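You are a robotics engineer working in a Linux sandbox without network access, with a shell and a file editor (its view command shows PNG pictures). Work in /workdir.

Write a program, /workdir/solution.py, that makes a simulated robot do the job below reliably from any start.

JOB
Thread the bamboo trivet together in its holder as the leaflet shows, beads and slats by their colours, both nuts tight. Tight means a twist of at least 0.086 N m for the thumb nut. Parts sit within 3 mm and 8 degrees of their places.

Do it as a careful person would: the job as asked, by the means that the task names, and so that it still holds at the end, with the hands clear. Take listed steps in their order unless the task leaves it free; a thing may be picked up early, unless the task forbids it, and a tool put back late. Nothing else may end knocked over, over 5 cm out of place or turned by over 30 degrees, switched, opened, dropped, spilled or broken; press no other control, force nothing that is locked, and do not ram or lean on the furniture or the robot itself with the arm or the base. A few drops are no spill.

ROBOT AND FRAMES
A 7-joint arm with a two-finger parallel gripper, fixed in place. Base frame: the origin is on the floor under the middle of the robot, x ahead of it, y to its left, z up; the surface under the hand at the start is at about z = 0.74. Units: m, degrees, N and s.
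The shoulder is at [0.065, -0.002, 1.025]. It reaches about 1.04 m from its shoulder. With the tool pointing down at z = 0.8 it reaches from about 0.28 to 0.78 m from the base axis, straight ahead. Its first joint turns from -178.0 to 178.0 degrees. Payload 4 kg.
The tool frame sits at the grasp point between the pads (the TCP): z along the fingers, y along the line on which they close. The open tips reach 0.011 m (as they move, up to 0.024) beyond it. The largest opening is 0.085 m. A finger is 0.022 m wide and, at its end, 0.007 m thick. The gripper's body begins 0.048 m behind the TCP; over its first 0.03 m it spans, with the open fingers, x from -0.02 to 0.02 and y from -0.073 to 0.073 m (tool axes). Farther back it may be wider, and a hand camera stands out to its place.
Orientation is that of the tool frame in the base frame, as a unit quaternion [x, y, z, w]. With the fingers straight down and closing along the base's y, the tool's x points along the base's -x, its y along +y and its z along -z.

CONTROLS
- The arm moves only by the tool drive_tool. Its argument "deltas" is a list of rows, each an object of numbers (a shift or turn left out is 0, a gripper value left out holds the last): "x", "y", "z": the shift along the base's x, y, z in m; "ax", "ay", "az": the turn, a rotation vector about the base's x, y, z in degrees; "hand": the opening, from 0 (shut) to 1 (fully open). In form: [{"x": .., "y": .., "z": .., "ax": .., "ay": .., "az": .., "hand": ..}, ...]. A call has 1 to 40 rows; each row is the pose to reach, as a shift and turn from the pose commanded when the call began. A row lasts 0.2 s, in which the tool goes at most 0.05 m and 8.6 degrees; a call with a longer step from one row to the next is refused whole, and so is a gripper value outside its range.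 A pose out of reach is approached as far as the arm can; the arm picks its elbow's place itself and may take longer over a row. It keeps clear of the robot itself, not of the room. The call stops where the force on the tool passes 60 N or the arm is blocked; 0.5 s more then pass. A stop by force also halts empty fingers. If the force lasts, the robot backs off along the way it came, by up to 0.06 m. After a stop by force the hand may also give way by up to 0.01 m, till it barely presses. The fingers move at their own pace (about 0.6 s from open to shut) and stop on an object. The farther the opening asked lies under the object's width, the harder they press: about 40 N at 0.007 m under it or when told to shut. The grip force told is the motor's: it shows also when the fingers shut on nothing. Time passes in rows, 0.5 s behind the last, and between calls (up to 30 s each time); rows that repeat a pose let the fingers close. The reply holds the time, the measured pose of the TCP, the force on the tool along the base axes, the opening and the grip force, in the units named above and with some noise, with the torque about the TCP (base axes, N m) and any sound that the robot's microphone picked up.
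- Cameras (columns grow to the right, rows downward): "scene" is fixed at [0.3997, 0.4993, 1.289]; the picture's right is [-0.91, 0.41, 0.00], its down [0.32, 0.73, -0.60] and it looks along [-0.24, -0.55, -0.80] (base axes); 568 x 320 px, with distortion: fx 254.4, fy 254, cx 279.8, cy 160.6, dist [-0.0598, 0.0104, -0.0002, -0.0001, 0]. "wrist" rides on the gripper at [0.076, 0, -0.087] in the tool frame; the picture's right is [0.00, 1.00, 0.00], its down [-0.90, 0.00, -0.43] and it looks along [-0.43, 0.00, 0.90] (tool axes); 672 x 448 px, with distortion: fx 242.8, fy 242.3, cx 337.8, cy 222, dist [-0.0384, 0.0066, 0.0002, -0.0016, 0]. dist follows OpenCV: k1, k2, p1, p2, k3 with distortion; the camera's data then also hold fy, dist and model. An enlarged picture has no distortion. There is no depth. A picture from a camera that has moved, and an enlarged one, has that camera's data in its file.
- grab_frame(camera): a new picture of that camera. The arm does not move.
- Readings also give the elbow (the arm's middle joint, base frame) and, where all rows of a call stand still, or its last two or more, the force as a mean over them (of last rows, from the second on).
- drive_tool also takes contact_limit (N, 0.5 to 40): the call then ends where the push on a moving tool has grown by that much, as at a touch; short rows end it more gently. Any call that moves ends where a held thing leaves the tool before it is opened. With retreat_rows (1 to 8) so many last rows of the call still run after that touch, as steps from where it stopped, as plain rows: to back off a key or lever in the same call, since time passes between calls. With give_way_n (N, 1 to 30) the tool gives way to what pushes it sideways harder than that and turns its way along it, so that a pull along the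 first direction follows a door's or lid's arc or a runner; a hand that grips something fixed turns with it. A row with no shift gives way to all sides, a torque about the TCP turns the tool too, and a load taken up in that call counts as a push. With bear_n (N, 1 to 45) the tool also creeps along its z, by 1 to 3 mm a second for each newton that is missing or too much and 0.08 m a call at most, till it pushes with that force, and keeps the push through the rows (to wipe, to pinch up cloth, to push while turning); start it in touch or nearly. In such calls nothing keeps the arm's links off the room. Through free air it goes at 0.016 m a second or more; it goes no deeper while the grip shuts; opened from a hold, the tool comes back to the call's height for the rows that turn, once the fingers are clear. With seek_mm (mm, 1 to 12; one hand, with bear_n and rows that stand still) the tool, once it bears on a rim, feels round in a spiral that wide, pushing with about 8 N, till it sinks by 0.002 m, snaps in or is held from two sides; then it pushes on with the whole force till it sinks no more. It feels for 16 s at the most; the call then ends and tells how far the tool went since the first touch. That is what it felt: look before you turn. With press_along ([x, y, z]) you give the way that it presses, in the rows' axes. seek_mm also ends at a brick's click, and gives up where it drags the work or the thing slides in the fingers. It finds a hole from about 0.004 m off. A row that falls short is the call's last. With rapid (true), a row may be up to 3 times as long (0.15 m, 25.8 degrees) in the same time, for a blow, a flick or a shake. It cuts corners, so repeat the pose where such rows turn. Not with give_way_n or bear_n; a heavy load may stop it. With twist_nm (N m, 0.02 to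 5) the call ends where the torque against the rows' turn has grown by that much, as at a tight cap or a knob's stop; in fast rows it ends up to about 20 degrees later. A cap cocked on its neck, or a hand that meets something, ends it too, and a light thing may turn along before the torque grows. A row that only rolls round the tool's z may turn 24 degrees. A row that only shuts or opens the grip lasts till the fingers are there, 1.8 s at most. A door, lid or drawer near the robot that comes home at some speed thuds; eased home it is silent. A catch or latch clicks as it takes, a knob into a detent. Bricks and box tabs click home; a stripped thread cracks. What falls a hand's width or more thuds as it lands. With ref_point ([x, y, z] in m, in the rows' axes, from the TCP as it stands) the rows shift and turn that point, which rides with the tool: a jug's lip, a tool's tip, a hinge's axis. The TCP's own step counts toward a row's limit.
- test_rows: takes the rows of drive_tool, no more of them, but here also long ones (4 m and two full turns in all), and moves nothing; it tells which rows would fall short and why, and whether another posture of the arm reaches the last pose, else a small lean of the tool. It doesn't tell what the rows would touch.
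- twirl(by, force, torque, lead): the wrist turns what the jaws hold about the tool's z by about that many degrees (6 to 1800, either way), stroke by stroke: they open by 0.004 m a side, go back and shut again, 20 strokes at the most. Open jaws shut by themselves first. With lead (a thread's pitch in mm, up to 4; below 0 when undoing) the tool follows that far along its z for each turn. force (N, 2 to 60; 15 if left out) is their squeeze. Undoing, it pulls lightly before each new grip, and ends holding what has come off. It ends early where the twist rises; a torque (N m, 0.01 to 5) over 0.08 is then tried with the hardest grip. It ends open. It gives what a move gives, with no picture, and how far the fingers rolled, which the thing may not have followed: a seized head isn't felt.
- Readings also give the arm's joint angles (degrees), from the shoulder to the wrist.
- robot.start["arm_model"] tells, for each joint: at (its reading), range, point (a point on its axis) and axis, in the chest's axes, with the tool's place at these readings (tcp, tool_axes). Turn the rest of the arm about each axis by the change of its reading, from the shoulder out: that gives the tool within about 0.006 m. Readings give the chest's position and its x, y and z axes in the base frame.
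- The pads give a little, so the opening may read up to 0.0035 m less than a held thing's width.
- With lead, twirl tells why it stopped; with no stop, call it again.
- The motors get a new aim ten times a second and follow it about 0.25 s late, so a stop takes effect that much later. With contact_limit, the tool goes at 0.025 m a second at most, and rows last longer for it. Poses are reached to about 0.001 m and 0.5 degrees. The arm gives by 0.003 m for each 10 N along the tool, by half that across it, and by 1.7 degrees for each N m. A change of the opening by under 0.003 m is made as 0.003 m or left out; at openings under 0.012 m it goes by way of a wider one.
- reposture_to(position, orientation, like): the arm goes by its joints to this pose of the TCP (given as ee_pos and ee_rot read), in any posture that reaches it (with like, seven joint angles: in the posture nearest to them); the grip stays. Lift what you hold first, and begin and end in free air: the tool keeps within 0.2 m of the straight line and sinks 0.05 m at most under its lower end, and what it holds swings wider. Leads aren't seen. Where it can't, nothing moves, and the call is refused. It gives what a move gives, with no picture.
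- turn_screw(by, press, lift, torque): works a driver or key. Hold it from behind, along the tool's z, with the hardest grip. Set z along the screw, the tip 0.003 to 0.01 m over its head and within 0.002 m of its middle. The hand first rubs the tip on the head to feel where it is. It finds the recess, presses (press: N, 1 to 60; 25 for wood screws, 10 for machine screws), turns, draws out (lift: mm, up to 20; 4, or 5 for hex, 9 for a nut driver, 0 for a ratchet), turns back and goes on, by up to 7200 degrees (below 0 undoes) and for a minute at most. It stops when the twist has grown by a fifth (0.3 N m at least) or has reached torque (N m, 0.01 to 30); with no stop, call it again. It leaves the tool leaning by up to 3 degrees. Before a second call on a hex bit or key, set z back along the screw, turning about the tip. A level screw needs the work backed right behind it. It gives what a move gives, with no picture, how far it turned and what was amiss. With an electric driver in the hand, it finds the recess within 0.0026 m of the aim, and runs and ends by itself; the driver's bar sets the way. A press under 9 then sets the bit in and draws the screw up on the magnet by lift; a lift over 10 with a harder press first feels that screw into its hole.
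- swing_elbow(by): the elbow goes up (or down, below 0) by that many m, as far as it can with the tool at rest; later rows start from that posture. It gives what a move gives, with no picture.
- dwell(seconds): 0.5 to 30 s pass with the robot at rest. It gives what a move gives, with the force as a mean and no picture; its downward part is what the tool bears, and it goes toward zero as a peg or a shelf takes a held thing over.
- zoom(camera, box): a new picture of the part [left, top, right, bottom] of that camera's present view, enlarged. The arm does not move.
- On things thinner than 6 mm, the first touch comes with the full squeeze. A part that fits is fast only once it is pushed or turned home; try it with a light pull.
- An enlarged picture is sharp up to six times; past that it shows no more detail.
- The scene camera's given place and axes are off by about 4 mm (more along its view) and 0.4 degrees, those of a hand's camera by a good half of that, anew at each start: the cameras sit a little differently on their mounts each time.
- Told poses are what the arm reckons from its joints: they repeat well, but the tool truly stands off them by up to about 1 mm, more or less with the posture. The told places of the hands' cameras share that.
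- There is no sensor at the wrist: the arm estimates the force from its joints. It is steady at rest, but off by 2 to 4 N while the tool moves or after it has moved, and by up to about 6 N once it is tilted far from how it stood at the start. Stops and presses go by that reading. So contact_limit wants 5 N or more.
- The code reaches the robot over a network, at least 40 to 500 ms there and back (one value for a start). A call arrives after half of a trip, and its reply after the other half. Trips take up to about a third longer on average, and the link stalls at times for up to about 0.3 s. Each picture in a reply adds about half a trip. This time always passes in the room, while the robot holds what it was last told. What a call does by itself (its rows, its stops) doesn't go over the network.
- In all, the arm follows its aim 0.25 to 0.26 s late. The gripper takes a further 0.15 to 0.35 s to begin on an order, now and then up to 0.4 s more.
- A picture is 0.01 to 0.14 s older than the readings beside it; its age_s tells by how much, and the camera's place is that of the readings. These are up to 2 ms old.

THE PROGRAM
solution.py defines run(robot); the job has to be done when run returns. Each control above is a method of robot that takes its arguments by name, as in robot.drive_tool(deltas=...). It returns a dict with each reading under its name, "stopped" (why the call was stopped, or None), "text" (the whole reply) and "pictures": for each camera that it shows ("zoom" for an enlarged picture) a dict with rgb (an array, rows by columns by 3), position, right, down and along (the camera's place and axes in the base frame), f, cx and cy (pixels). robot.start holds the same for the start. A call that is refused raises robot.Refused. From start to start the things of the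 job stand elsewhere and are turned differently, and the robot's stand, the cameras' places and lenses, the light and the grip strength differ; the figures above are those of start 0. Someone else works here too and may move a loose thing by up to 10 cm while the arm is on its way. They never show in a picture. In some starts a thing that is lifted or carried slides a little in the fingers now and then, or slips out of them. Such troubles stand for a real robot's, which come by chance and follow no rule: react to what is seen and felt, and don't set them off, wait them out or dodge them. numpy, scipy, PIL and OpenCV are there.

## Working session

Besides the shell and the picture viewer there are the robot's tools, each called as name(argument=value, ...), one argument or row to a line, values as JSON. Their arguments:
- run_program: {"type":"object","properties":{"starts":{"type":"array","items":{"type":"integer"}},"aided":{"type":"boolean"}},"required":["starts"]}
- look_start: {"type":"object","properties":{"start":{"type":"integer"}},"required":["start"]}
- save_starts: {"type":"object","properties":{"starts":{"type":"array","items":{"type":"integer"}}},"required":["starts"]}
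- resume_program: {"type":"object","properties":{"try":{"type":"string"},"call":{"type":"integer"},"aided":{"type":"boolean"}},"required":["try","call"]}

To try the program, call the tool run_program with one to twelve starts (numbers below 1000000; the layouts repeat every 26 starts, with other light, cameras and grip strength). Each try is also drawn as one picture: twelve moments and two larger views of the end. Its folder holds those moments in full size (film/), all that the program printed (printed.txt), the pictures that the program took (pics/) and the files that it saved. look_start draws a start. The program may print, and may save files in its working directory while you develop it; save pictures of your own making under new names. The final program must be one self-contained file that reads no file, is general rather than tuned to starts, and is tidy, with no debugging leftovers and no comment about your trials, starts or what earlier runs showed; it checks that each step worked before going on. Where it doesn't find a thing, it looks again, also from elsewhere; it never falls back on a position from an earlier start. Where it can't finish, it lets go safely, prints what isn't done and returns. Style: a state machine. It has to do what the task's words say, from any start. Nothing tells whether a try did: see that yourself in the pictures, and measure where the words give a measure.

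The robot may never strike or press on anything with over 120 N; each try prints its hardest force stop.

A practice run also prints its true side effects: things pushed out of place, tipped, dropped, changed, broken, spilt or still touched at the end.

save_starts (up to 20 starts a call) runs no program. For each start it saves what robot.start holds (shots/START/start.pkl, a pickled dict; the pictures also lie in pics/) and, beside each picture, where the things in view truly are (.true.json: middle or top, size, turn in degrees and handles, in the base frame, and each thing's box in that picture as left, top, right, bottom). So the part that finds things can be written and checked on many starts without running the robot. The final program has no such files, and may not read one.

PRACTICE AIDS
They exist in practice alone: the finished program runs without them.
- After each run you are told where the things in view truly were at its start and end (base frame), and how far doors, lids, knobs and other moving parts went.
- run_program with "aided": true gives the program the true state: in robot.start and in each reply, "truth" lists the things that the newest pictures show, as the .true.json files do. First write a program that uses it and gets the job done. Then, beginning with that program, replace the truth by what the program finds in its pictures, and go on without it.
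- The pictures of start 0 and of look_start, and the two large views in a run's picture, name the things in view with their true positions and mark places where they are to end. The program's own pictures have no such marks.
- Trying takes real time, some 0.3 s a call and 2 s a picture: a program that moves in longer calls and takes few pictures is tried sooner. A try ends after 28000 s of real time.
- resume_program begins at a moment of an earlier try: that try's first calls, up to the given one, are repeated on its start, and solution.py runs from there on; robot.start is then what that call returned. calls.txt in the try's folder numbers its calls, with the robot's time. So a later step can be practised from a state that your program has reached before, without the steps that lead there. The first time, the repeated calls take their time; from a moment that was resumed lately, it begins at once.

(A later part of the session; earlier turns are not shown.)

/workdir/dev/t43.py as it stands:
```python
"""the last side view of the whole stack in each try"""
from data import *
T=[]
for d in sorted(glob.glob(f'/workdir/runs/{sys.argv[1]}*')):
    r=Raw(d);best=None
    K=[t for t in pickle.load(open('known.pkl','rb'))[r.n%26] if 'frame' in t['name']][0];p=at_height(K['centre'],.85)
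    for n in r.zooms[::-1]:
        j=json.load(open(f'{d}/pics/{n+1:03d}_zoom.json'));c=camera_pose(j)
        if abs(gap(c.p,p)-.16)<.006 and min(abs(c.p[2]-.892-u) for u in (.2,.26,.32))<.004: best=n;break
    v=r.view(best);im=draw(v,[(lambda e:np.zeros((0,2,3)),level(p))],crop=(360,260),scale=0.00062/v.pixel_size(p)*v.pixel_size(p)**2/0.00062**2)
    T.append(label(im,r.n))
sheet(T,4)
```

View /workdir/dev/a.png

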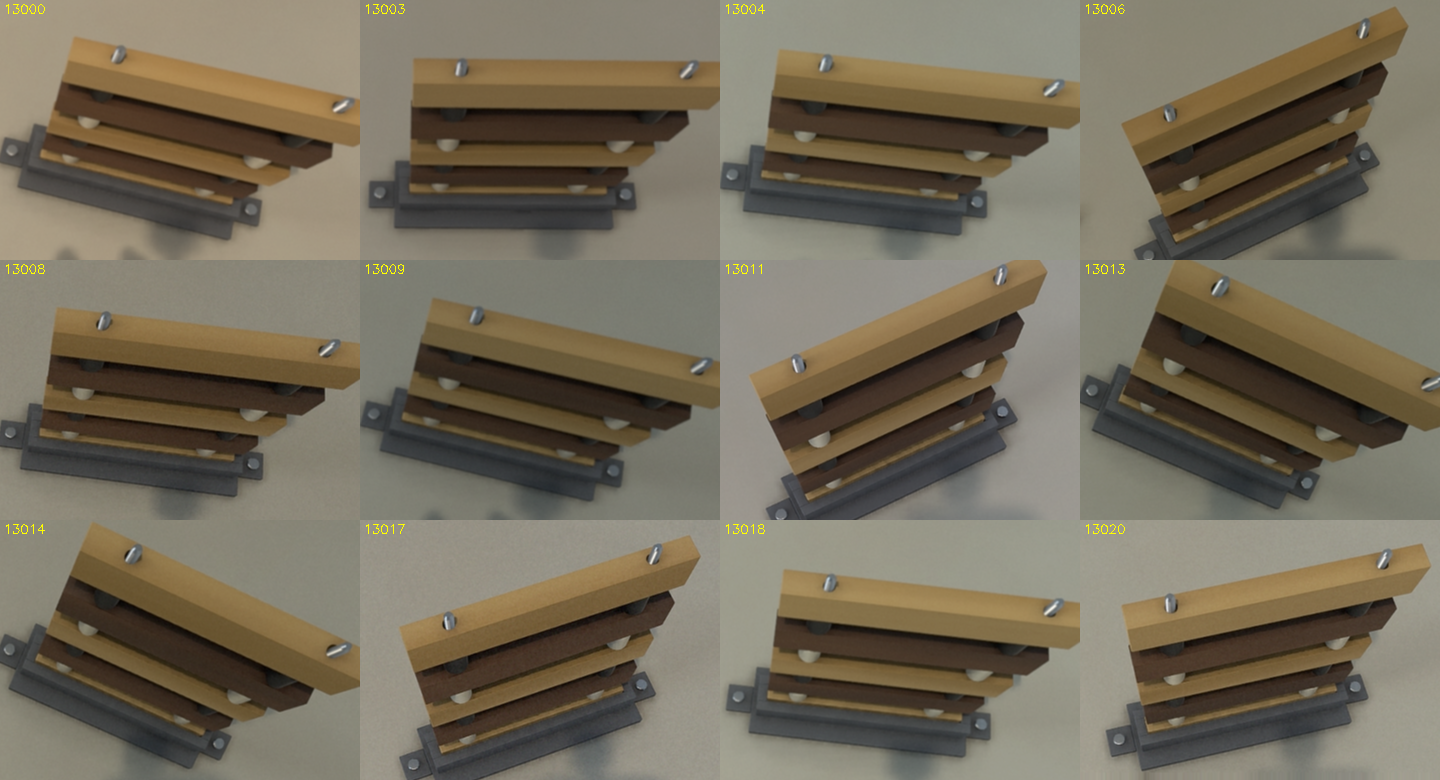

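run_program(
  starts=[13001,13002,13005,13007,13010,13012,13015,13016,13021,13022,13023,13024],
)

```text
start 13001: the program ran to its end; ended at 1165 s after 421 calls; force stops 0; side effects: none; picture: runs/053_start13001/film.png
truly, at the start (base frame, m): cream bead middle [0.68, 0.305, 0.747], turned -29.0 degrees; cream bead middle [0.813, 0.036, 0.747], turned -71.0 degrees; dark slat middle [0.586, -0.464, 0.75], turned -80.0 degrees; black bead middle [0.71, 0.26, 0.747], turned 62.0 degrees; black bead middle [0.64, 0.13, 0.755], turned 0.0 degrees; pale slat middle [0.418, -0.453, 0.75], turned 151.0 degrees; cream bead middle [0.712, 0.167, 0.755], turned 64.0 degrees; cream bead middle [0.672, 0.108, 0.755], turned 104.0 degrees; dark slat middle [0.647, -0.389, 0.75], turned -98.0 degrees; black bead middle [0.66, 0.234, 0.747], turned -78.0 degrees; black bead middle [0.595, 0.13, 0.755], turned 0.0 degrees; pale slat middle [0.697, -0.568, 0.75], turned -107.0 degrees; thumb nut middle [0.405, 0.095, 0.746], turned -123.0 degrees; thumb nut middle [0.598, 0.041, 0.746], turned 137.0 degrees; trivet frame middle [0.59, -0.225, 0.827], turned -90.0 degrees; bead board middle [0.64, 0.155, 0.747], turned -90.0 degrees
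truly, at the end (base frame, m): cream bead middle [0.591, -0.28, 0.841], turned -59.0 degrees; cream bead middle [0.59, -0.17, 0.841], turned -69.0 degrees; dark slat middle [0.59, -0.226, 0.858], turned -90.0 degrees; black bead middle [0.591, -0.28, 0.875], turned 38.0 degrees; black bead middle [0.59, -0.17, 0.875], turned -17.0 degrees; pale slat middle [0.59, -0.225, 0.824], turned 90.0 degrees; cream bead middle [0.59, -0.281, 0.773], turned 96.0 degrees; dark slat middle [0.59, -0.225, 0.79], turned -90.0 degrees; black bead middle [0.59, -0.28, 0.807], turned -113.0 degrees; black bead middle [0.59, -0.17, 0.807], turned -19.0 degrees; pale slat middle [0.591, -0.226, 0.892], turned -90.0 degrees; thumb nut middle [0.59, -0.17, 0.908], turned 178.0 degrees; thumb nut middle [0.59, -0.28, 0.908], turned 95.0 degrees; trivet frame middle [0.59, -0.225, 0.827], turned -90.0 degrees
The trivet is threaded and both nuts are tight.

start 13002: the program ran to its end; ended at 1141 s after 440 calls; force stops 0; side effects: none; picture: runs/053_start13002/film.png
truly, at the start (base frame, m): cream bead middle [0.684, 0.051, 0.755], turned 118.0 degrees; cream bead middle [0.679, -0.184, 0.747], turned -22.0 degrees; dark slat middle [0.521, -0.504, 0.75], turned 104.0 degrees; black bead middle [0.628, 0.147, 0.747], turned -93.0 degrees; black bead middle [0.586, 0.017, 0.755], turned 16.0 degrees; pale slat middle [0.434, -0.487, 0.75], turned -97.0 degrees; cream bead middle [0.635, 0.08, 0.755], turned 0.0 degrees; dark slat middle [0.618, -0.574, 0.75], turned -88.0 degrees; black bead middle [0.523, 0.09, 0.755], turned 33.0 degrees; black bead middle [0.542, 0.006, 0.755], turned 54.0 degrees; pale slat middle [0.745, -0.39, 0.75], turned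 97.0 degrees; thumb nut middle [0.385, -0.004, 0.746], turned 41.0 degrees; thumb nut middle [0.56, -0.094, 0.746], turned -98.0 degrees; bead board middle [0.59, 0.055, 0.747], turned -90.0 degrees
truly, at the end (base frame, m): cream bead middle [0.54, -0.379, 0.841], turned -7.0 degrees; dark slat middle [0.54, -0.324, 0.79], turned 90.0 degrees; black bead middle [0.54, -0.379, 0.807], turned -113.0 degrees; black bead middle [0.539, -0.27, 0.875], turned 25.0 degrees; pale slat middle [0.54, -0.325, 0.824], turned -90.0 degrees; cream bead middle [0.54, -0.379, 0.773], turned -12.0 degrees; cream bead middle [0.539, -0.27, 0.841], turned -22.0 degrees; dark slat middle [0.54, -0.325, 0.858], turned -90.0 degrees; black bead middle [0.54, -0.379, 0.875], turned 40.0 degrees; black bead middle [0.54, -0.27, 0.807], turned 44.0 degrees; pale slat middle [0.541, -0.325, 0.892], turned 90.0 degrees; thumb nut middle [0.54, -0.27, 0.908], turned 21.0 degrees; thumb nut middle [0.54, -0.38, 0.908], turned -103.0 degrees; trivet frame middle [0.54, -0.325, 0.827], turned -90.0 degrees
The trivet is threaded and both nuts are tight.

start 13005: the program ran to its end; ended at 1108 s after 408 calls; force stops 0; side effects: none; picture: runs/053_start13005/film.png
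truly, at the start (base frame, m): cream bead middle [0.652, 0.103, 0.747], turned 122.0 degrees; cream bead middle [0.737, 0.17, 0.755], turned -6.0 degrees; dark slat middle [0.594, -0.424, 0.75], turned 171.0 degrees; black bead middle [0.606, 0.291, 0.747], turned 130.0 degrees; black bead middle [0.646, 0.173, 0.755], turned 9.0 degrees; pale slat middle [0.372, -0.399, 0.75], turned -92.0 degrees; cream bead middle [0.599, 0.341, 0.747], turned 61.0 degrees; cream bead middle [0.685, 0.18, 0.755], turned 0.0 degrees; dark slat middle [0.732, -0.205, 0.75], turned 78.0 degrees; black bead middle [0.595, 0.23, 0.755], turned 0.0 degrees; black bead middle [0.502, 0.056, 0.747], turned 99.0 degrees; pale slat middle [0.754, -0.383, 0.75], turned 93.0 degrees; thumb nut middle [0.415, 0.129, 0.746], turned 79.0 degrees; thumb nut middle [0.461, 0.083, 0.746], turned -102.0 degrees; trivet frame middle [0.59, -0.175, 0.827], turned -90.0 degrees
truly, at the end (base frame, m): cream bead middle [0.59, -0.229, 0.773], turned 113.0 degrees; cream bead middle [0.59, -0.229, 0.841], turned 18.0 degrees; dark slat middle [0.59, -0.174, 0.79], turned 90.0 degrees; black bead middle [0.59, -0.23, 0.807], turned 104.0 degrees; black bead middle [0.59, -0.229, 0.875], turned 22.0 degrees; pale slat middle [0.59, -0.174, 0.824], turned -90.0 degrees; cream bead middle [0.59, -0.12, 0.841], turned 24.0 degrees; cream bead middle [0.589, -0.12, 0.773], turned -23.0 degrees; dark slat middle [0.59, -0.174, 0.858], turned 90.0 degrees; black bead middle [0.59, -0.119, 0.875], turned -24.0 degrees; black bead middle [0.59, -0.119, 0.807], turned 113.0 degrees; pale slat middle [0.59, -0.175, 0.892], turned 90.0 degrees; thumb nut middle [0.59, -0.23, 0.908], turned 46.0 degrees;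 thumb nut middle [0.59, -0.12, 0.908], turned -129.0 degrees; trivet frame middle [0.59, -0.175, 0.827], turned -90.0 degrees
The trivet is threaded and both nuts are tight.

start 13007: the program ran to its end; ended at 1217 s after 418 calls; force stops 0; side effects: none; picture: runs/053_start13007/film.png
truly, at the start (base frame, m): cream bead middle [0.752, 0.256, 0.747], turned 174.0 degrees; cream bead middle [0.737, -0.013, 0.747], turned -89.0 degrees; dark slat middle [0.566, -0.33, 0.75], turned 97.0 degrees; black bead middle [0.649, 0.247, 0.747], turned 51.0 degrees; black bead middle [0.69, 0.13, 0.755], turned 0.0 degrees; pale slat middle [0.491, -0.35, 0.75], turned 111.0 degrees; cream bead middle [0.622, 0.052, 0.747], turned 129.0 degrees; dark slat middle [0.658, -0.402, 0.75], turned 59.0 degrees; black bead middle [0.645, 0.18, 0.755], turned 0.0 degrees; black bead middle [0.661, 0.115, 0.755], turned 56.0 degrees; pale slat middle [0.851, -0.214, 0.75], turned -126.0 degrees; thumb nut middle [0.497, 0.19, 0.746], turned 165.0 degrees; thumb nut middle [0.51, 0.095, 0.746], turned 25.0 degrees; trivet frame middle [0.64, -0.225, 0.827], turned -90.0 degrees
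truly, at the end (base frame, m): cream bead middle [0.641, -0.279, 0.773], turned 159.0 degrees; cream bead middle [0.64, -0.17, 0.841], turned -88.0 degrees; dark slat middle [0.641, -0.225, 0.79], turned 90.0 degrees; black bead middle [0.641, -0.17, 0.875], turned -7.0 degrees; black bead middle [0.64, -0.279, 0.875], turned -14.0 degrees; pale slat middle [0.641, -0.224, 0.824], turned 90.0 degrees; cream bead middle [0.64, -0.279, 0.841], turned -35.0 degrees; cream bead middle [0.64, -0.17, 0.773], turned 116.0 degrees; dark slat middle [0.64, -0.224, 0.858], turned 90.0 degrees; black bead middle [0.64, -0.17, 0.807], turned -22.0 degrees; black bead middle [0.641, -0.279, 0.807], turned 45.0 degrees; pale slat middle [0.641, -0.225, 0.892], turned 90.0 degrees; thumb nut middle [0.64, -0.17, 0.908], turned 126.0 degrees; thumb nut middle [0.64, -0.28, 0.908], turned 0.0 degrees; trivet frame middle [0.64, -0.225, 0.827], turned -90.0 degrees
The trivet is threaded and both nuts are tight.

start 13010: the program ran to its end; ended at 1530 s after 604 calls; force stops 0; side effects: none; picture: runs/053_start13010/film.png
truly, at the start (base frame, m): cream bead middle [0.657, 0.283, 0.747], turned -117.0 degrees; cream bead middle [0.662, 0.117, 0.747], turned 61.0 degrees; dark slat middle [0.627, -0.313, 0.75], turned -76.0 degrees; black bead middle [0.59, 0.23, 0.755], turned 0.0 degrees; black bead middle [0.49, -0.005, 0.747], turned 44.0 degrees; pale slat middle [0.432, -0.359, 0.75], turned -127.0 degrees; cream bead middle [0.635, 0.23, 0.755], turned 0.0 degrees; cream bead middle [0.617, 0.022, 0.747], turned -159.0 degrees; dark slat middle [0.674, -0.486, 0.75], turned -164.0 degrees; black bead middle [0.446, 0.174, 0.747], turned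 176.0 degrees; black bead middle [0.541, 0.077, 0.747], turned -65.0 degrees; pale slat middle [0.804, -0.314, 0.75], turned -153.0 degrees; thumb nut middle [0.445, 0.289, 0.746], turned -169.0 degrees; thumb nut middle [0.43, 0.089, 0.746], turned -56.0 degrees; bead board middle [0.59, 0.205, 0.747], turned -90.0 degrees
truly, at the end (base frame, m): cream bead middle [0.54, -0.12, 0.841], turned 157.0 degrees; dark slat middle [0.54, -0.175, 0.79], turned -90.0 degrees; black bead middle [0.54, -0.23, 0.875], turned -22.0 degrees; black bead middle [0.54, -0.121, 0.875], turned 61.0 degrees; pale slat middle [0.54, -0.175, 0.824], turned -90.0 degrees; cream bead middle [0.54, -0.23, 0.841], turned -23.0 degrees; dark slat middle [0.54, -0.175, 0.858], turned 90.0 degrees; black bead middle [0.54, -0.121, 0.807], turned -164.0 degrees; black bead middle [0.54, -0.23, 0.807], turned -69.0 degrees; pale slat middle [0.54, -0.176, 0.892], turned 90.0 degrees; thumb nut middle [0.54, -0.23, 0.908], turned 140.0 degrees; thumb nut middle [0.54, -0.12, 0.908], turned -86.0 degrees; trivet frame middle [0.54, -0.175, 0.827], turned -90.0 degrees
take: stopped in row 4: the held thing left the tool; the commanded pose is now the measured one
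align: stopped in row 5: the held thing left the tool; the commanded pose is now the measured one
check: the cream bead is not on the rods
align: stopped in row 6: the held thing left the tool; the commanded pose is now the measured one
check: the cream bead is not on the rods
approach: no pale slat shows where one was seen
The trivet is threaded and both nuts are tight.

start 13012: the program ran to its end; ended at 1432 s after 527 calls; force stops 0; side effects: none; picture: runs/053_start13012/film.png
truly, at the start (base frame, m): cream bead middle [0.7, 0.155, 0.747], turned 160.0 degrees; cream bead middle [0.602, 0.147, 0.755], turned 110.0 degrees; dark slat middle [0.54, -0.46, 0.75], turned -82.0 degrees; black bead middle [0.518, 0.095, 0.747], turned 164.0 degrees; black bead middle [0.494, 0.183, 0.755], turned -23.0 degrees; pale slat middle [0.35, -0.258, 0.75], turned 128.0 degrees; cream bead middle [0.56, 0.189, 0.755], turned 10.0 degrees; cream bead middle [0.68, 0.076, 0.747], turned 18.0 degrees; dark slat middle [0.489, -0.446, 0.75], turned -82.0 degrees; black bead middle [0.483, 0.272, 0.755], turned 121.0 degrees; black bead middle [0.453, 0.178, 0.755], turned 148.0 degrees; pale slat middle [0.638, -0.399, 0.75], turned 81.0 degrees; thumb nut middle [0.414, 0.313, 0.747], turned 21.0 degrees; thumb nut middle [0.375, 0.192, 0.747], turned 140.0 degrees; trivet frame middle [0.54, -0.225, 0.827], turned -90.0 degrees; bead board middle [0.504, 0.206, 0.747], turned -113.0 degrees
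truly, at the end (base frame, m): cream bead middle [0.54, -0.17, 0.773], turned 154.0 degrees; cream bead middle [0.54, -0.28, 0.773], turned 97.0 degrees; dark slat middle [0.54, -0.225, 0.858], turned -90.0 degrees; black bead middle [0.54, -0.28, 0.807], turned 169.0 degrees; black bead middle [0.539, -0.17, 0.807], turned -23.0 degrees; pale slat middle [0.54, -0.224, 0.824], turned 90.0 degrees; cream bead middle [0.54, -0.28, 0.841], turned -24.0 degrees; cream bead middle [0.539, -0.17, 0.841], turned 15.0 degrees; dark slat middle [0.54, -0.225, 0.79], turned -89.0 degrees; black bead middle [0.54, -0.17, 0.875], turned 87.0 degrees; black bead middle [0.54, -0.28, 0.875], turned 84.0 degrees; pale slat middle [0.54, -0.225, 0.892], turned 90.0 degrees; thumb nut middle [0.54, -0.17, 0.908], turned -118.0 degrees; thumb nut middle [0.54, -0.28, 0.908], turned 127.0 degrees; trivet frame middle [0.54, -0.225, 0.827], turned -90.0 degrees
approach: no pale slat shows where one was seen
The trivet is threaded and both nuts are tight.

start 13015: the program ran to its end; ended at 1253 s after 498 calls; force stops 0; side effects: none; picture: runs/053_start13015/film.png
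truly, at the start (base frame, m): cream bead middle [0.647, 0.183, 0.755], turned -17.0 degrees; cream bead middle [0.74, 0.116, 0.747], turned -29.0 degrees; dark slat middle [0.556, -0.402, 0.75], turned -104.0 degrees; black bead middle [0.561, 0.209, 0.755], turned -17.0 degrees; black bead middle [0.523, 0.05, 0.747], turned -48.0 degrees; pale slat middle [0.382, -0.448, 0.75], turned 116.0 degrees; cream bead middle [0.604, 0.196, 0.755], turned -17.0 degrees; cream bead middle [0.572, -0.067, 0.747], turned 155.0 degrees; dark slat middle [0.608, -0.479, 0.75], turned -89.0 degrees; black bead middle [0.516, 0.238, 0.755], turned 106.0 degrees; black bead middle [0.49, 0.167, 0.755], turned -108.0 degrees; pale slat middle [0.709, -0.386, 0.75], turned 32.0 degrees; thumb nut middle [0.457, 0.254, 0.754], turned 89.0 degrees; thumb nut middle [0.463, 0.205, 0.754], turned 83.0 degrees; bead board middle [0.554, 0.185, 0.747], turned -107.0 degrees
truly, at the end (base frame, m): cream bead middle [0.54, -0.17, 0.841], turned -37.0 degrees; dark slat middle [0.54, -0.225, 0.79], turned -90.0 degrees; black bead middle [0.54, -0.17, 0.875], turned 5.0 degrees; black bead middle [0.541, -0.28, 0.807], turned -31.0 degrees; pale slat middle [0.54, -0.225, 0.824], turned 90.0 degrees; cream bead middle [0.54, -0.28, 0.841], turned 159.0 degrees; dark slat middle [0.54, -0.225, 0.858], turned -90.0 degrees; black bead middle [0.54, -0.17, 0.807], turned 68.0 degrees; black bead middle [0.54, -0.28, 0.875], turned -96.0 degrees; pale slat middle [0.54, -0.225, 0.892], turned -90.0 degrees; thumb nut middle [0.54, -0.17, 0.908], turned 82.0 degrees; thumb nut middle [0.54, -0.28, 0.908], turned 25.0 degrees; trivet frame middle [0.54, -0.225, 0.827], turned -90.0 degrees
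align: stopped in row 5: the held thing left the tool; the commanded pose is now the measured one
check: the black bead is not on the rods
The trivet is threaded and both nuts are tight.

start 13016: the program ran to its end; ended at 1070 s after 415 calls; force stops 0; side effects: none; picture: runs/053_start13016/film.png
truly, at the start (base frame, m): cream bead middle [0.92, 0.151, 0.747], turned -153.0 degrees; cream bead middle [0.718, 0.201, 0.755], turned 155.0 degrees; dark slat middle [0.59, -0.363, 0.75], turned -87.0 degrees; black bead middle [0.64, 0.28, 0.755], turned 0.0 degrees; black bead middle [0.544, 0.146, 0.747], turned 103.0 degrees; pale slat middle [0.494, -0.101, 0.75], turned 110.0 degrees; cream bead middle [0.685, 0.28, 0.755], turned 0.0 degrees; cream bead middle [0.788, 0.048, 0.747], turned 159.0 degrees; dark slat middle [0.515, -0.347, 0.75], turned -62.0 degrees; black bead middle [0.595, 0.28, 0.755], turned 0.0 degrees; black bead middle [0.565, 0.037, 0.747], turned -74.0 degrees; pale slat middle [0.678, -0.439, 0.75], turned 118.0 degrees; thumb nut middle [0.494, 0.295, 0.746], turned 28.0 degrees; thumb nut middle [0.55, 0.23, 0.754], turned 0.0 degrees; trivet frame middle [0.59, -0.125, 0.827], turned -90.0 degrees
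truly, at the end (base frame, m): cream bead middle [0.59, -0.071, 0.773], turned 155.0 degrees; dark slat middle [0.591, -0.126, 0.858], turned -90.0 degrees; black bead middle [0.59, -0.071, 0.875], turned -23.0 degrees; black bead middle [0.59, -0.07, 0.807], turned 87.0 degrees; pale slat middle [0.59, -0.125, 0.824], turned 90.0 degrees; cream bead middle [0.591, -0.18, 0.841], turned -23.0 degrees; cream bead middle [0.59, -0.071, 0.841], turned 155.0 degrees; dark slat middle [0.59, -0.126, 0.79], turned -90.0 degrees; black bead middle [0.591, -0.18, 0.875], turned -23.0 degrees; black bead middle [0.591, -0.18, 0.807], turned -70.0 degrees; pale slat middle [0.591, -0.126, 0.892], turned 90.0 degrees; thumb nut middle [0.59, -0.07, 0.908], turned -40.0 degrees; thumb nut middle [0.59, -0.18, 0.908], turned -66.0 degrees; trivet frame middle [0.59, -0.125, 0.827], turned -90.0 degrees
approach: no dark slat shows where one was seen
The trivet is threaded and both nuts are tight.

start 13021: the program ran to its end; ended at 1618 s after 662 calls; force stops 0; side effects: none; picture: runs/053_start13021/film.png
truly, at the start (base frame, m): cream bead middle [0.7, 0.167, 0.747], turned 40.0 degrees; dark slat middle [0.575, -0.482, 0.75], turned -89.0 degrees; black bead middle [0.578, 0.062, 0.755], turned -139.0 degrees; pale slat middle [0.464, -0.353, 0.75], turned 82.0 degrees; cream bead middle [0.595, 0.166, 0.747], turned -70.0 degrees; dark slat middle [0.702, -0.328, 0.75], turned -104.0 degrees; black bead middle [0.411, 0.187, 0.747], turned -56.0 degrees; black bead middle [0.443, -0.045, 0.747], turned 165.0 degrees; pale slat middle [0.772, -0.408, 0.75], turned -75.0 degrees; thumb nut middle [0.591, 0.207, 0.746], turned 76.0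 degrees; thumb nut middle [0.333, 0.056, 0.746], turned 133.0 degrees; short divider middle [0.509, 0.565, 0.764], turned -90.0 degrees; short divider middle [0.545, 0.565, 0.764], turned -90.0 degrees; slotted block middle [0.545, 0.565, 0.748], turned -90.0 degrees; long divider middle [0.581, 0.565, 0.764], turned -90.0 degrees
truly, at the end (base frame, m): cream bead middle [0.541, -0.329, 0.841], turned 145.0 degrees; cream bead middle [0.54, -0.33, 0.773], turned 113.0 degrees; dark slat middle [0.54, -0.275, 0.79], turned -90.0 degrees; black bead middle [0.54, -0.33, 0.875], turned -64.0 degrees; black bead middle [0.54, -0.22, 0.807], turned -147.0 degrees; pale slat middle [0.54, -0.274, 0.824], turned 90.0 degrees; cream bead middle [0.54, -0.22, 0.841], turned 148.0 degrees; cream bead middle [0.54, -0.22, 0.773], turned -111.0 degrees; dark slat middle [0.54, -0.274, 0.858], turned -90.0 degrees; black bead middle [0.54, -0.22, 0.875], turned -30.0 degrees; black bead middle [0.541, -0.33, 0.807], turned -160.0 degrees; pale slat middle [0.54, -0.275, 0.892], turned -90.0 degrees; thumb nut middle [0.54, -0.33, 0.908], turned 37.0 degrees; thumb nut middle [0.54, -0.22, 0.908], turned 106.0 degrees; trivet frame middle [0.54, -0.275, 0.827], turned -90.0 degrees
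approach: no pale slat shows where one was seen
align: stopped in row 5: the held thing left the tool; the commanded pose is now the measured one
check: the cream bead is not on the rods
align: stopped in row 7: the held thing left the tool; the commanded pose is now the measured one
check: the cream bead is not on the rods
approach: the arm fell short of its goal
The trivet is threaded and both nuts are tight.

start 13022: the program ran to its end; ended at 1208 s after 438 calls; force stops 0; side effects: none; picture: runs/053_start13022/film.png
truly, at the start (base frame, m): cream bead middle [0.609, 0.271, 0.747], turned -150.0 degrees; dark slat middle [0.569, -0.458, 0.75], turned -81.0 degrees; black bead middle [0.496, 0.279, 0.747], turned 129.0 degrees; pale slat middle [0.341, -0.352, 0.75], turned 107.0 degrees; cream bead middle [0.594, 0.194, 0.755], turned 147.0 degrees; cream bead middle [0.512, -0.069, 0.747], turned 103.0 degrees; dark slat middle [0.611, -0.243, 0.75], turned -64.0 degrees; black bead middle [0.535, 0.163, 0.755], turned -118.0 degrees; pale slat middle [0.741, -0.346, 0.75], turned 119.0 degrees; thumb nut middle [0.376, 0.152, 0.746], turned 126.0 degrees; thumb nut middle [0.381, 0.09, 0.746], turned 80.0 degrees; bead board middle [0.59, 0.155, 0.747], turned -90.0 degrees; short divider middle [0.509, 0.615, 0.764], turned -90.0 degrees; short divider middle [0.545, 0.615, 0.764], turned -90.0 degrees
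truly, at the end (base frame, m): cream bead middle [0.54, -0.28, 0.841], turned -170.0 degrees; cream bead middle [0.54, -0.171, 0.841], turned -134.0 degrees; dark slat middle [0.54, -0.226, 0.79], turned -90.0 degrees; black bead middle [0.54, -0.17, 0.807], turned 101.0 degrees; black bead middle [0.54, -0.281, 0.807], turned 174.0 degrees; pale slat middle [0.54, -0.226, 0.824], turned 90.0 degrees; cream bead middle [0.54, -0.281, 0.773], turned 122.0 degrees; cream bead middle [0.539, -0.171, 0.773], turned 156.0 degrees; dark slat middle [0.54, -0.226, 0.858], turned 90.0 degrees; black bead middle [0.54, -0.281, 0.875], turned -151.0 degrees; black bead middle [0.54, -0.171, 0.875], turned -22.0 degrees; pale slat middle [0.54, -0.226, 0.892], turned 90.0 degrees; thumb nut middle [0.54, -0.17, 0.908], turned 97.0 degrees; thumb nut middle [0.54, -0.28, 0.908], turned 61.0 degrees; trivet frame middle [0.54, -0.225, 0.827], turned -90.0 degrees
approach: no pale slat shows where one was seen
The trivet is threaded and both nuts are tight.

start 13023: the program ran to its end; ended at 1216 s after 420 calls; force stops 0; side effects: none; picture: runs/053_start13023/film.png
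truly, at the start (base frame, m): cream bead middle [0.746, 0.111, 0.747], turned -157.0 degrees; dark slat middle [0.598, -0.384, 0.75], turned -90.0 degrees; black bead middle [0.612, 0.309, 0.747], turned -2.0 degrees; black bead middle [0.645, 0.212, 0.755], turned -59.0 degrees; pale slat middle [0.384, -0.339, 0.75], turned -51.0 degrees; cream bead middle [0.723, 0.169, 0.755], turned -82.0 degrees; dark slat middle [0.678, -0.369, 0.75], turned -126.0 degrees; black bead middle [0.525, 0.292, 0.747], turned -149.0 degrees; black bead middle [0.638, 0.049, 0.747], turned -129.0 degrees; pale slat middle [0.805, -0.137, 0.75], turned 174.0 degrees; thumb nut middle [0.526, 0.254, 0.754], turned 166.0 degrees; thumb nut middle [0.537, 0.217, 0.754], turned -95.0 degrees; bead board middle [0.64, 0.205, 0.747], turned -90.0 degrees; trivet frame middle [0.59, -0.175, 0.827], turned -90.0 degrees
truly, at the end (base frame, m): cream bead middle [0.59, -0.23, 0.841], turned 51.0 degrees; cream bead middle [0.59, -0.12, 0.841], turned -159.0 degrees; dark slat middle [0.59, -0.175, 0.79], turned -90.0 degrees; black bead middle [0.59, -0.12, 0.807], turned -26.0 degrees; black bead middle [0.59, -0.121, 0.875], turned -102.0 degrees; pale slat middle [0.59, -0.175, 0.824], turned -90.0 degrees; cream bead middle [0.589, -0.23, 0.773], turned -100.0 degrees; dark slat middle [0.59, -0.175, 0.858], turned 90.0 degrees; black bead middle [0.589, -0.23, 0.875], turned 148.0 degrees; black bead middle [0.59, -0.23, 0.807], turned 46.0 degrees; pale slat middle [0.59, -0.176, 0.892], turned 89.0 degrees; thumb nut middle [0.59, -0.12, 0.908], turned 132.0 degrees; thumb nut middle [0.59, -0.23, 0.908], turned -123.0 degrees; trivet frame middle [0.59, -0.175, 0.827], turned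 -90.0 degrees
The trivet is threaded and both nuts are tight.

start 13024: the program ran to its end; ended at 1163 s after 461 calls; force stops 0; side effects: none; picture: runs/053_start13024/film.png
truly, at the start (base frame, m): cream bead middle [0.644, 0.295, 0.747], turned 8.0 degrees; cream bead middle [0.738, -0.003, 0.747], turned 173.0 degrees; dark slat middle [0.508, -0.363, 0.75], turned -92.0 degrees; black bead middle [0.732, 0.205, 0.747], turned -35.0 degrees; black bead middle [0.583, 0.063, 0.755], turned 27.0 degrees; pale slat middle [0.513, -0.54, 0.75], turned 110.0 degrees; cream bead middle [0.704, 0.264, 0.747], turned 124.0 degrees; cream bead middle [0.606, 0.082, 0.755], turned 142.0 degrees; dark slat middle [0.638, -0.424, 0.75], turned -95.0 degrees; black bead middle [0.52, 0.087, 0.755], turned 27.0 degrees; black bead middle [0.523, 0.051, 0.755], turned 25.0 degrees; pale slat middle [0.731, -0.441, 0.75], turned 95.0 degrees; thumb nut middle [0.467, 0.049, 0.754], turned 84.0 degrees; thumb nut middle [0.499, -0.005, 0.754], turned 16.0 degrees; trivet frame middle [0.59, -0.225, 0.827], turned -90.0 degrees; bead board middle [0.571, 0.085, 0.747], turned -63.0 degrees
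truly, at the end (base frame, m): cream bead middle [0.59, -0.17, 0.773], turned -23.0 degrees; cream bead middle [0.59, -0.17, 0.841], turned 167.0 degrees; dark slat middle [0.59, -0.225, 0.79], turned -90.0 degrees; black bead middle [0.59, -0.17, 0.875], turned -55.0 degrees; black bead middle [0.59, -0.279, 0.875], turned 21.0 degrees; pale slat middle [0.59, -0.225, 0.824], turned 90.0 degrees; cream bead middle [0.59, -0.279, 0.841], turned 106.0 degrees; cream bead middle [0.591, -0.28, 0.773], turned 113.0 degrees; dark slat middle [0.59, -0.225, 0.858], turned -90.0 degrees; black bead middle [0.59, -0.17, 0.807], turned 34.0 degrees; black bead middle [0.59, -0.279, 0.807], turned 36.0 degrees; pale slat middle [0.59, -0.225, 0.892], turned 90.0 degrees; thumb nut middle [0.59, -0.17, 0.908], turned 53.0 degrees; thumb nut middle [0.59, -0.28, 0.908], turned -37.0 degrees; trivet frame middle [0.59, -0.225, 0.827], turned -90.0 degrees; bead board middle [0.571, 0.085, 0.747], turned -63.0 degrees
approach: no pale slat shows where one was seen
The trivet is threaded and both nuts are tight.
```

```bash
cd /workdir/dev; cmp final_052.py ../solution.py && echo same; python3 t43.py 053; for d in ../runs/053_*; do echo -n "$(basename $d): "; awk '{if($4=="twirl") printf "%d ", $2-p; p=$2} END{print ""}' $d/calls.txt; done; cd ../runs; echo slips; grep -c "held thing left" 05[23]_*/printed.txt | grep -v ":0"; echo tips; grep -c "met the rod" 05[23]_*/printed.txt | grep -v ":0"; echo notwhere; grep -c "shows where" 05[23]_*/printed.txt | grep -v ":0"; echo short; grep -c "fell short" 05[23]_*/printed.txt | grep -v ":0"; grep -n "#" ../solution.py | cut -c1-140 | grep -v "# ---"
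```

```text
same
053_start13001: 71 70 26 11 71 70 25 11 
053_start13002: 72 70 25 11 71 71 25 11 
053_start13005: 71 71 25 11 71 70 25 11 
053_start13007: 71 70 27 11 70 71 26 13 
053_start13010: 71 70 26 11 72 70 25 11 
053_start13012: 73 70 25 11 72 70 25 11 
053_start13015: 71 70 25 11 71 70 25 11 
053_start13016: 71 70 25 11 71 71 25 12 
053_start13021: 71 70 25 11 59 70 38 11 
053_start13022: 59 70 38 11 72 71 25 11 
053_start13023: 71 70 25 11 71 70 25 11 
053_start13024: 71 70 25 11 71 70 25 11 
slips
052_start13000/printed.txt:1
052_start13004/printed.txt:4
052_start13017/printed.txt:3
052_start13018/printed.txt:2
053_start13010/printed.txt:3
053_start13015/printed.txt:1
053_start13021/printed.txt:2
tips
052_start13000/printed.txt:1
052_start13008/printed.txt:1
052_start13011/printed.txt:1
notwhere
052_start13013/printed.txt:1
053_start13010/printed.txt:1
053_start13012/printed.txt:1
053_start13016/printed.txt:1
053_start13021/printed.txt:1
053_start13022/printed.txt:1
053_start13024/printed.txt:1
short
053_start13021/printed.txt:1
24:FRAME_TOP = TABLE + 0.026          # upper face of the slat that carries the rods
26:ROD_SHOULDER = TABLE + 0.156       # the thread ends here in a small step
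27:ROD_OFFSET = 0.055                 # of either rod, and of a slat's holes, from the middle
31:# Half sizes in each thing's own frame; a part's z runs along its holes, a nut's to its closed end.
39:# Half length, half width and top of the holder's lugs, foot and socket.
42:# Light, red and yellow tones as against the table's.
167:# An outline function takes the eye's place in the thing's own frame and returns the edges that
168:# show from there, as an array of short segments (count x 2 ends x 3).
313:        self.tone = np.log(rgb.astype(np.float32) + 20) @ self.TO_TONE.T   # light, red, yellow
737:FINGERTIP = 0.024                  # beyond the TCP, with the fingers nearly shut
740:SWING_HEIGHT = ROD_TIP + 0.13      # for moves by the joints, in which the hand may sink
928:# With these tilts a part is threaded; a bead's puts the camera straight over its bore.
930:TURNING_TILTS = (52, -38)          # a quarter turn apart, and both clear of the table
990:        self.failed = []           # tool poses at which taking or setting down went wrong
1136:STATIONS = ((0.48, 0.14, 5), (0.66, 0.14, 25), (0.66, -0.40, 25), (0.48, -0.40, 5))   # camera's x, y; tilt
1144:NUT_ENTRY = 0.0012                 # a nut that has sunk this far over the rod's tip is on the thread
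1147:TWISTS = 5 * (0.13,) + 4 * (0.11,)   # all over the 0.086 N m that count as tight; less once the pads slip
1182:        self.part = None           # the loose part that is being fetched
1183:        self.hold = None           # how it is to be taken
1184:        self.grip = None           # its pose in the tool frame, once it is held
1185:        self.line = None           # its pose in line with the rods' tips, once it is brought there
1186:        self.threaded = False      # whether it is on the rods, so that it must not be lifted
1187:        self.rolled = 0.0          # how far a nut has been turned
```

View /workdir/dev/a.png

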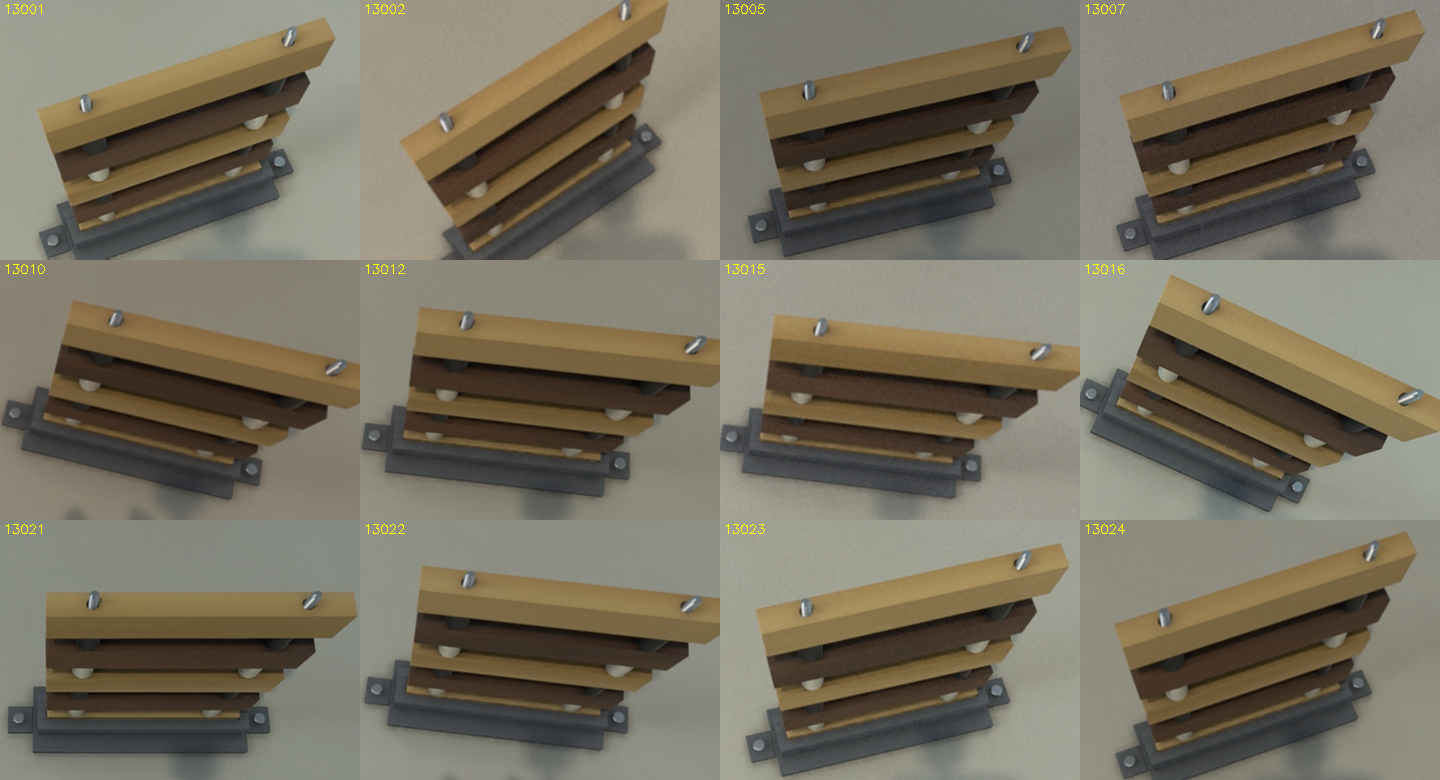

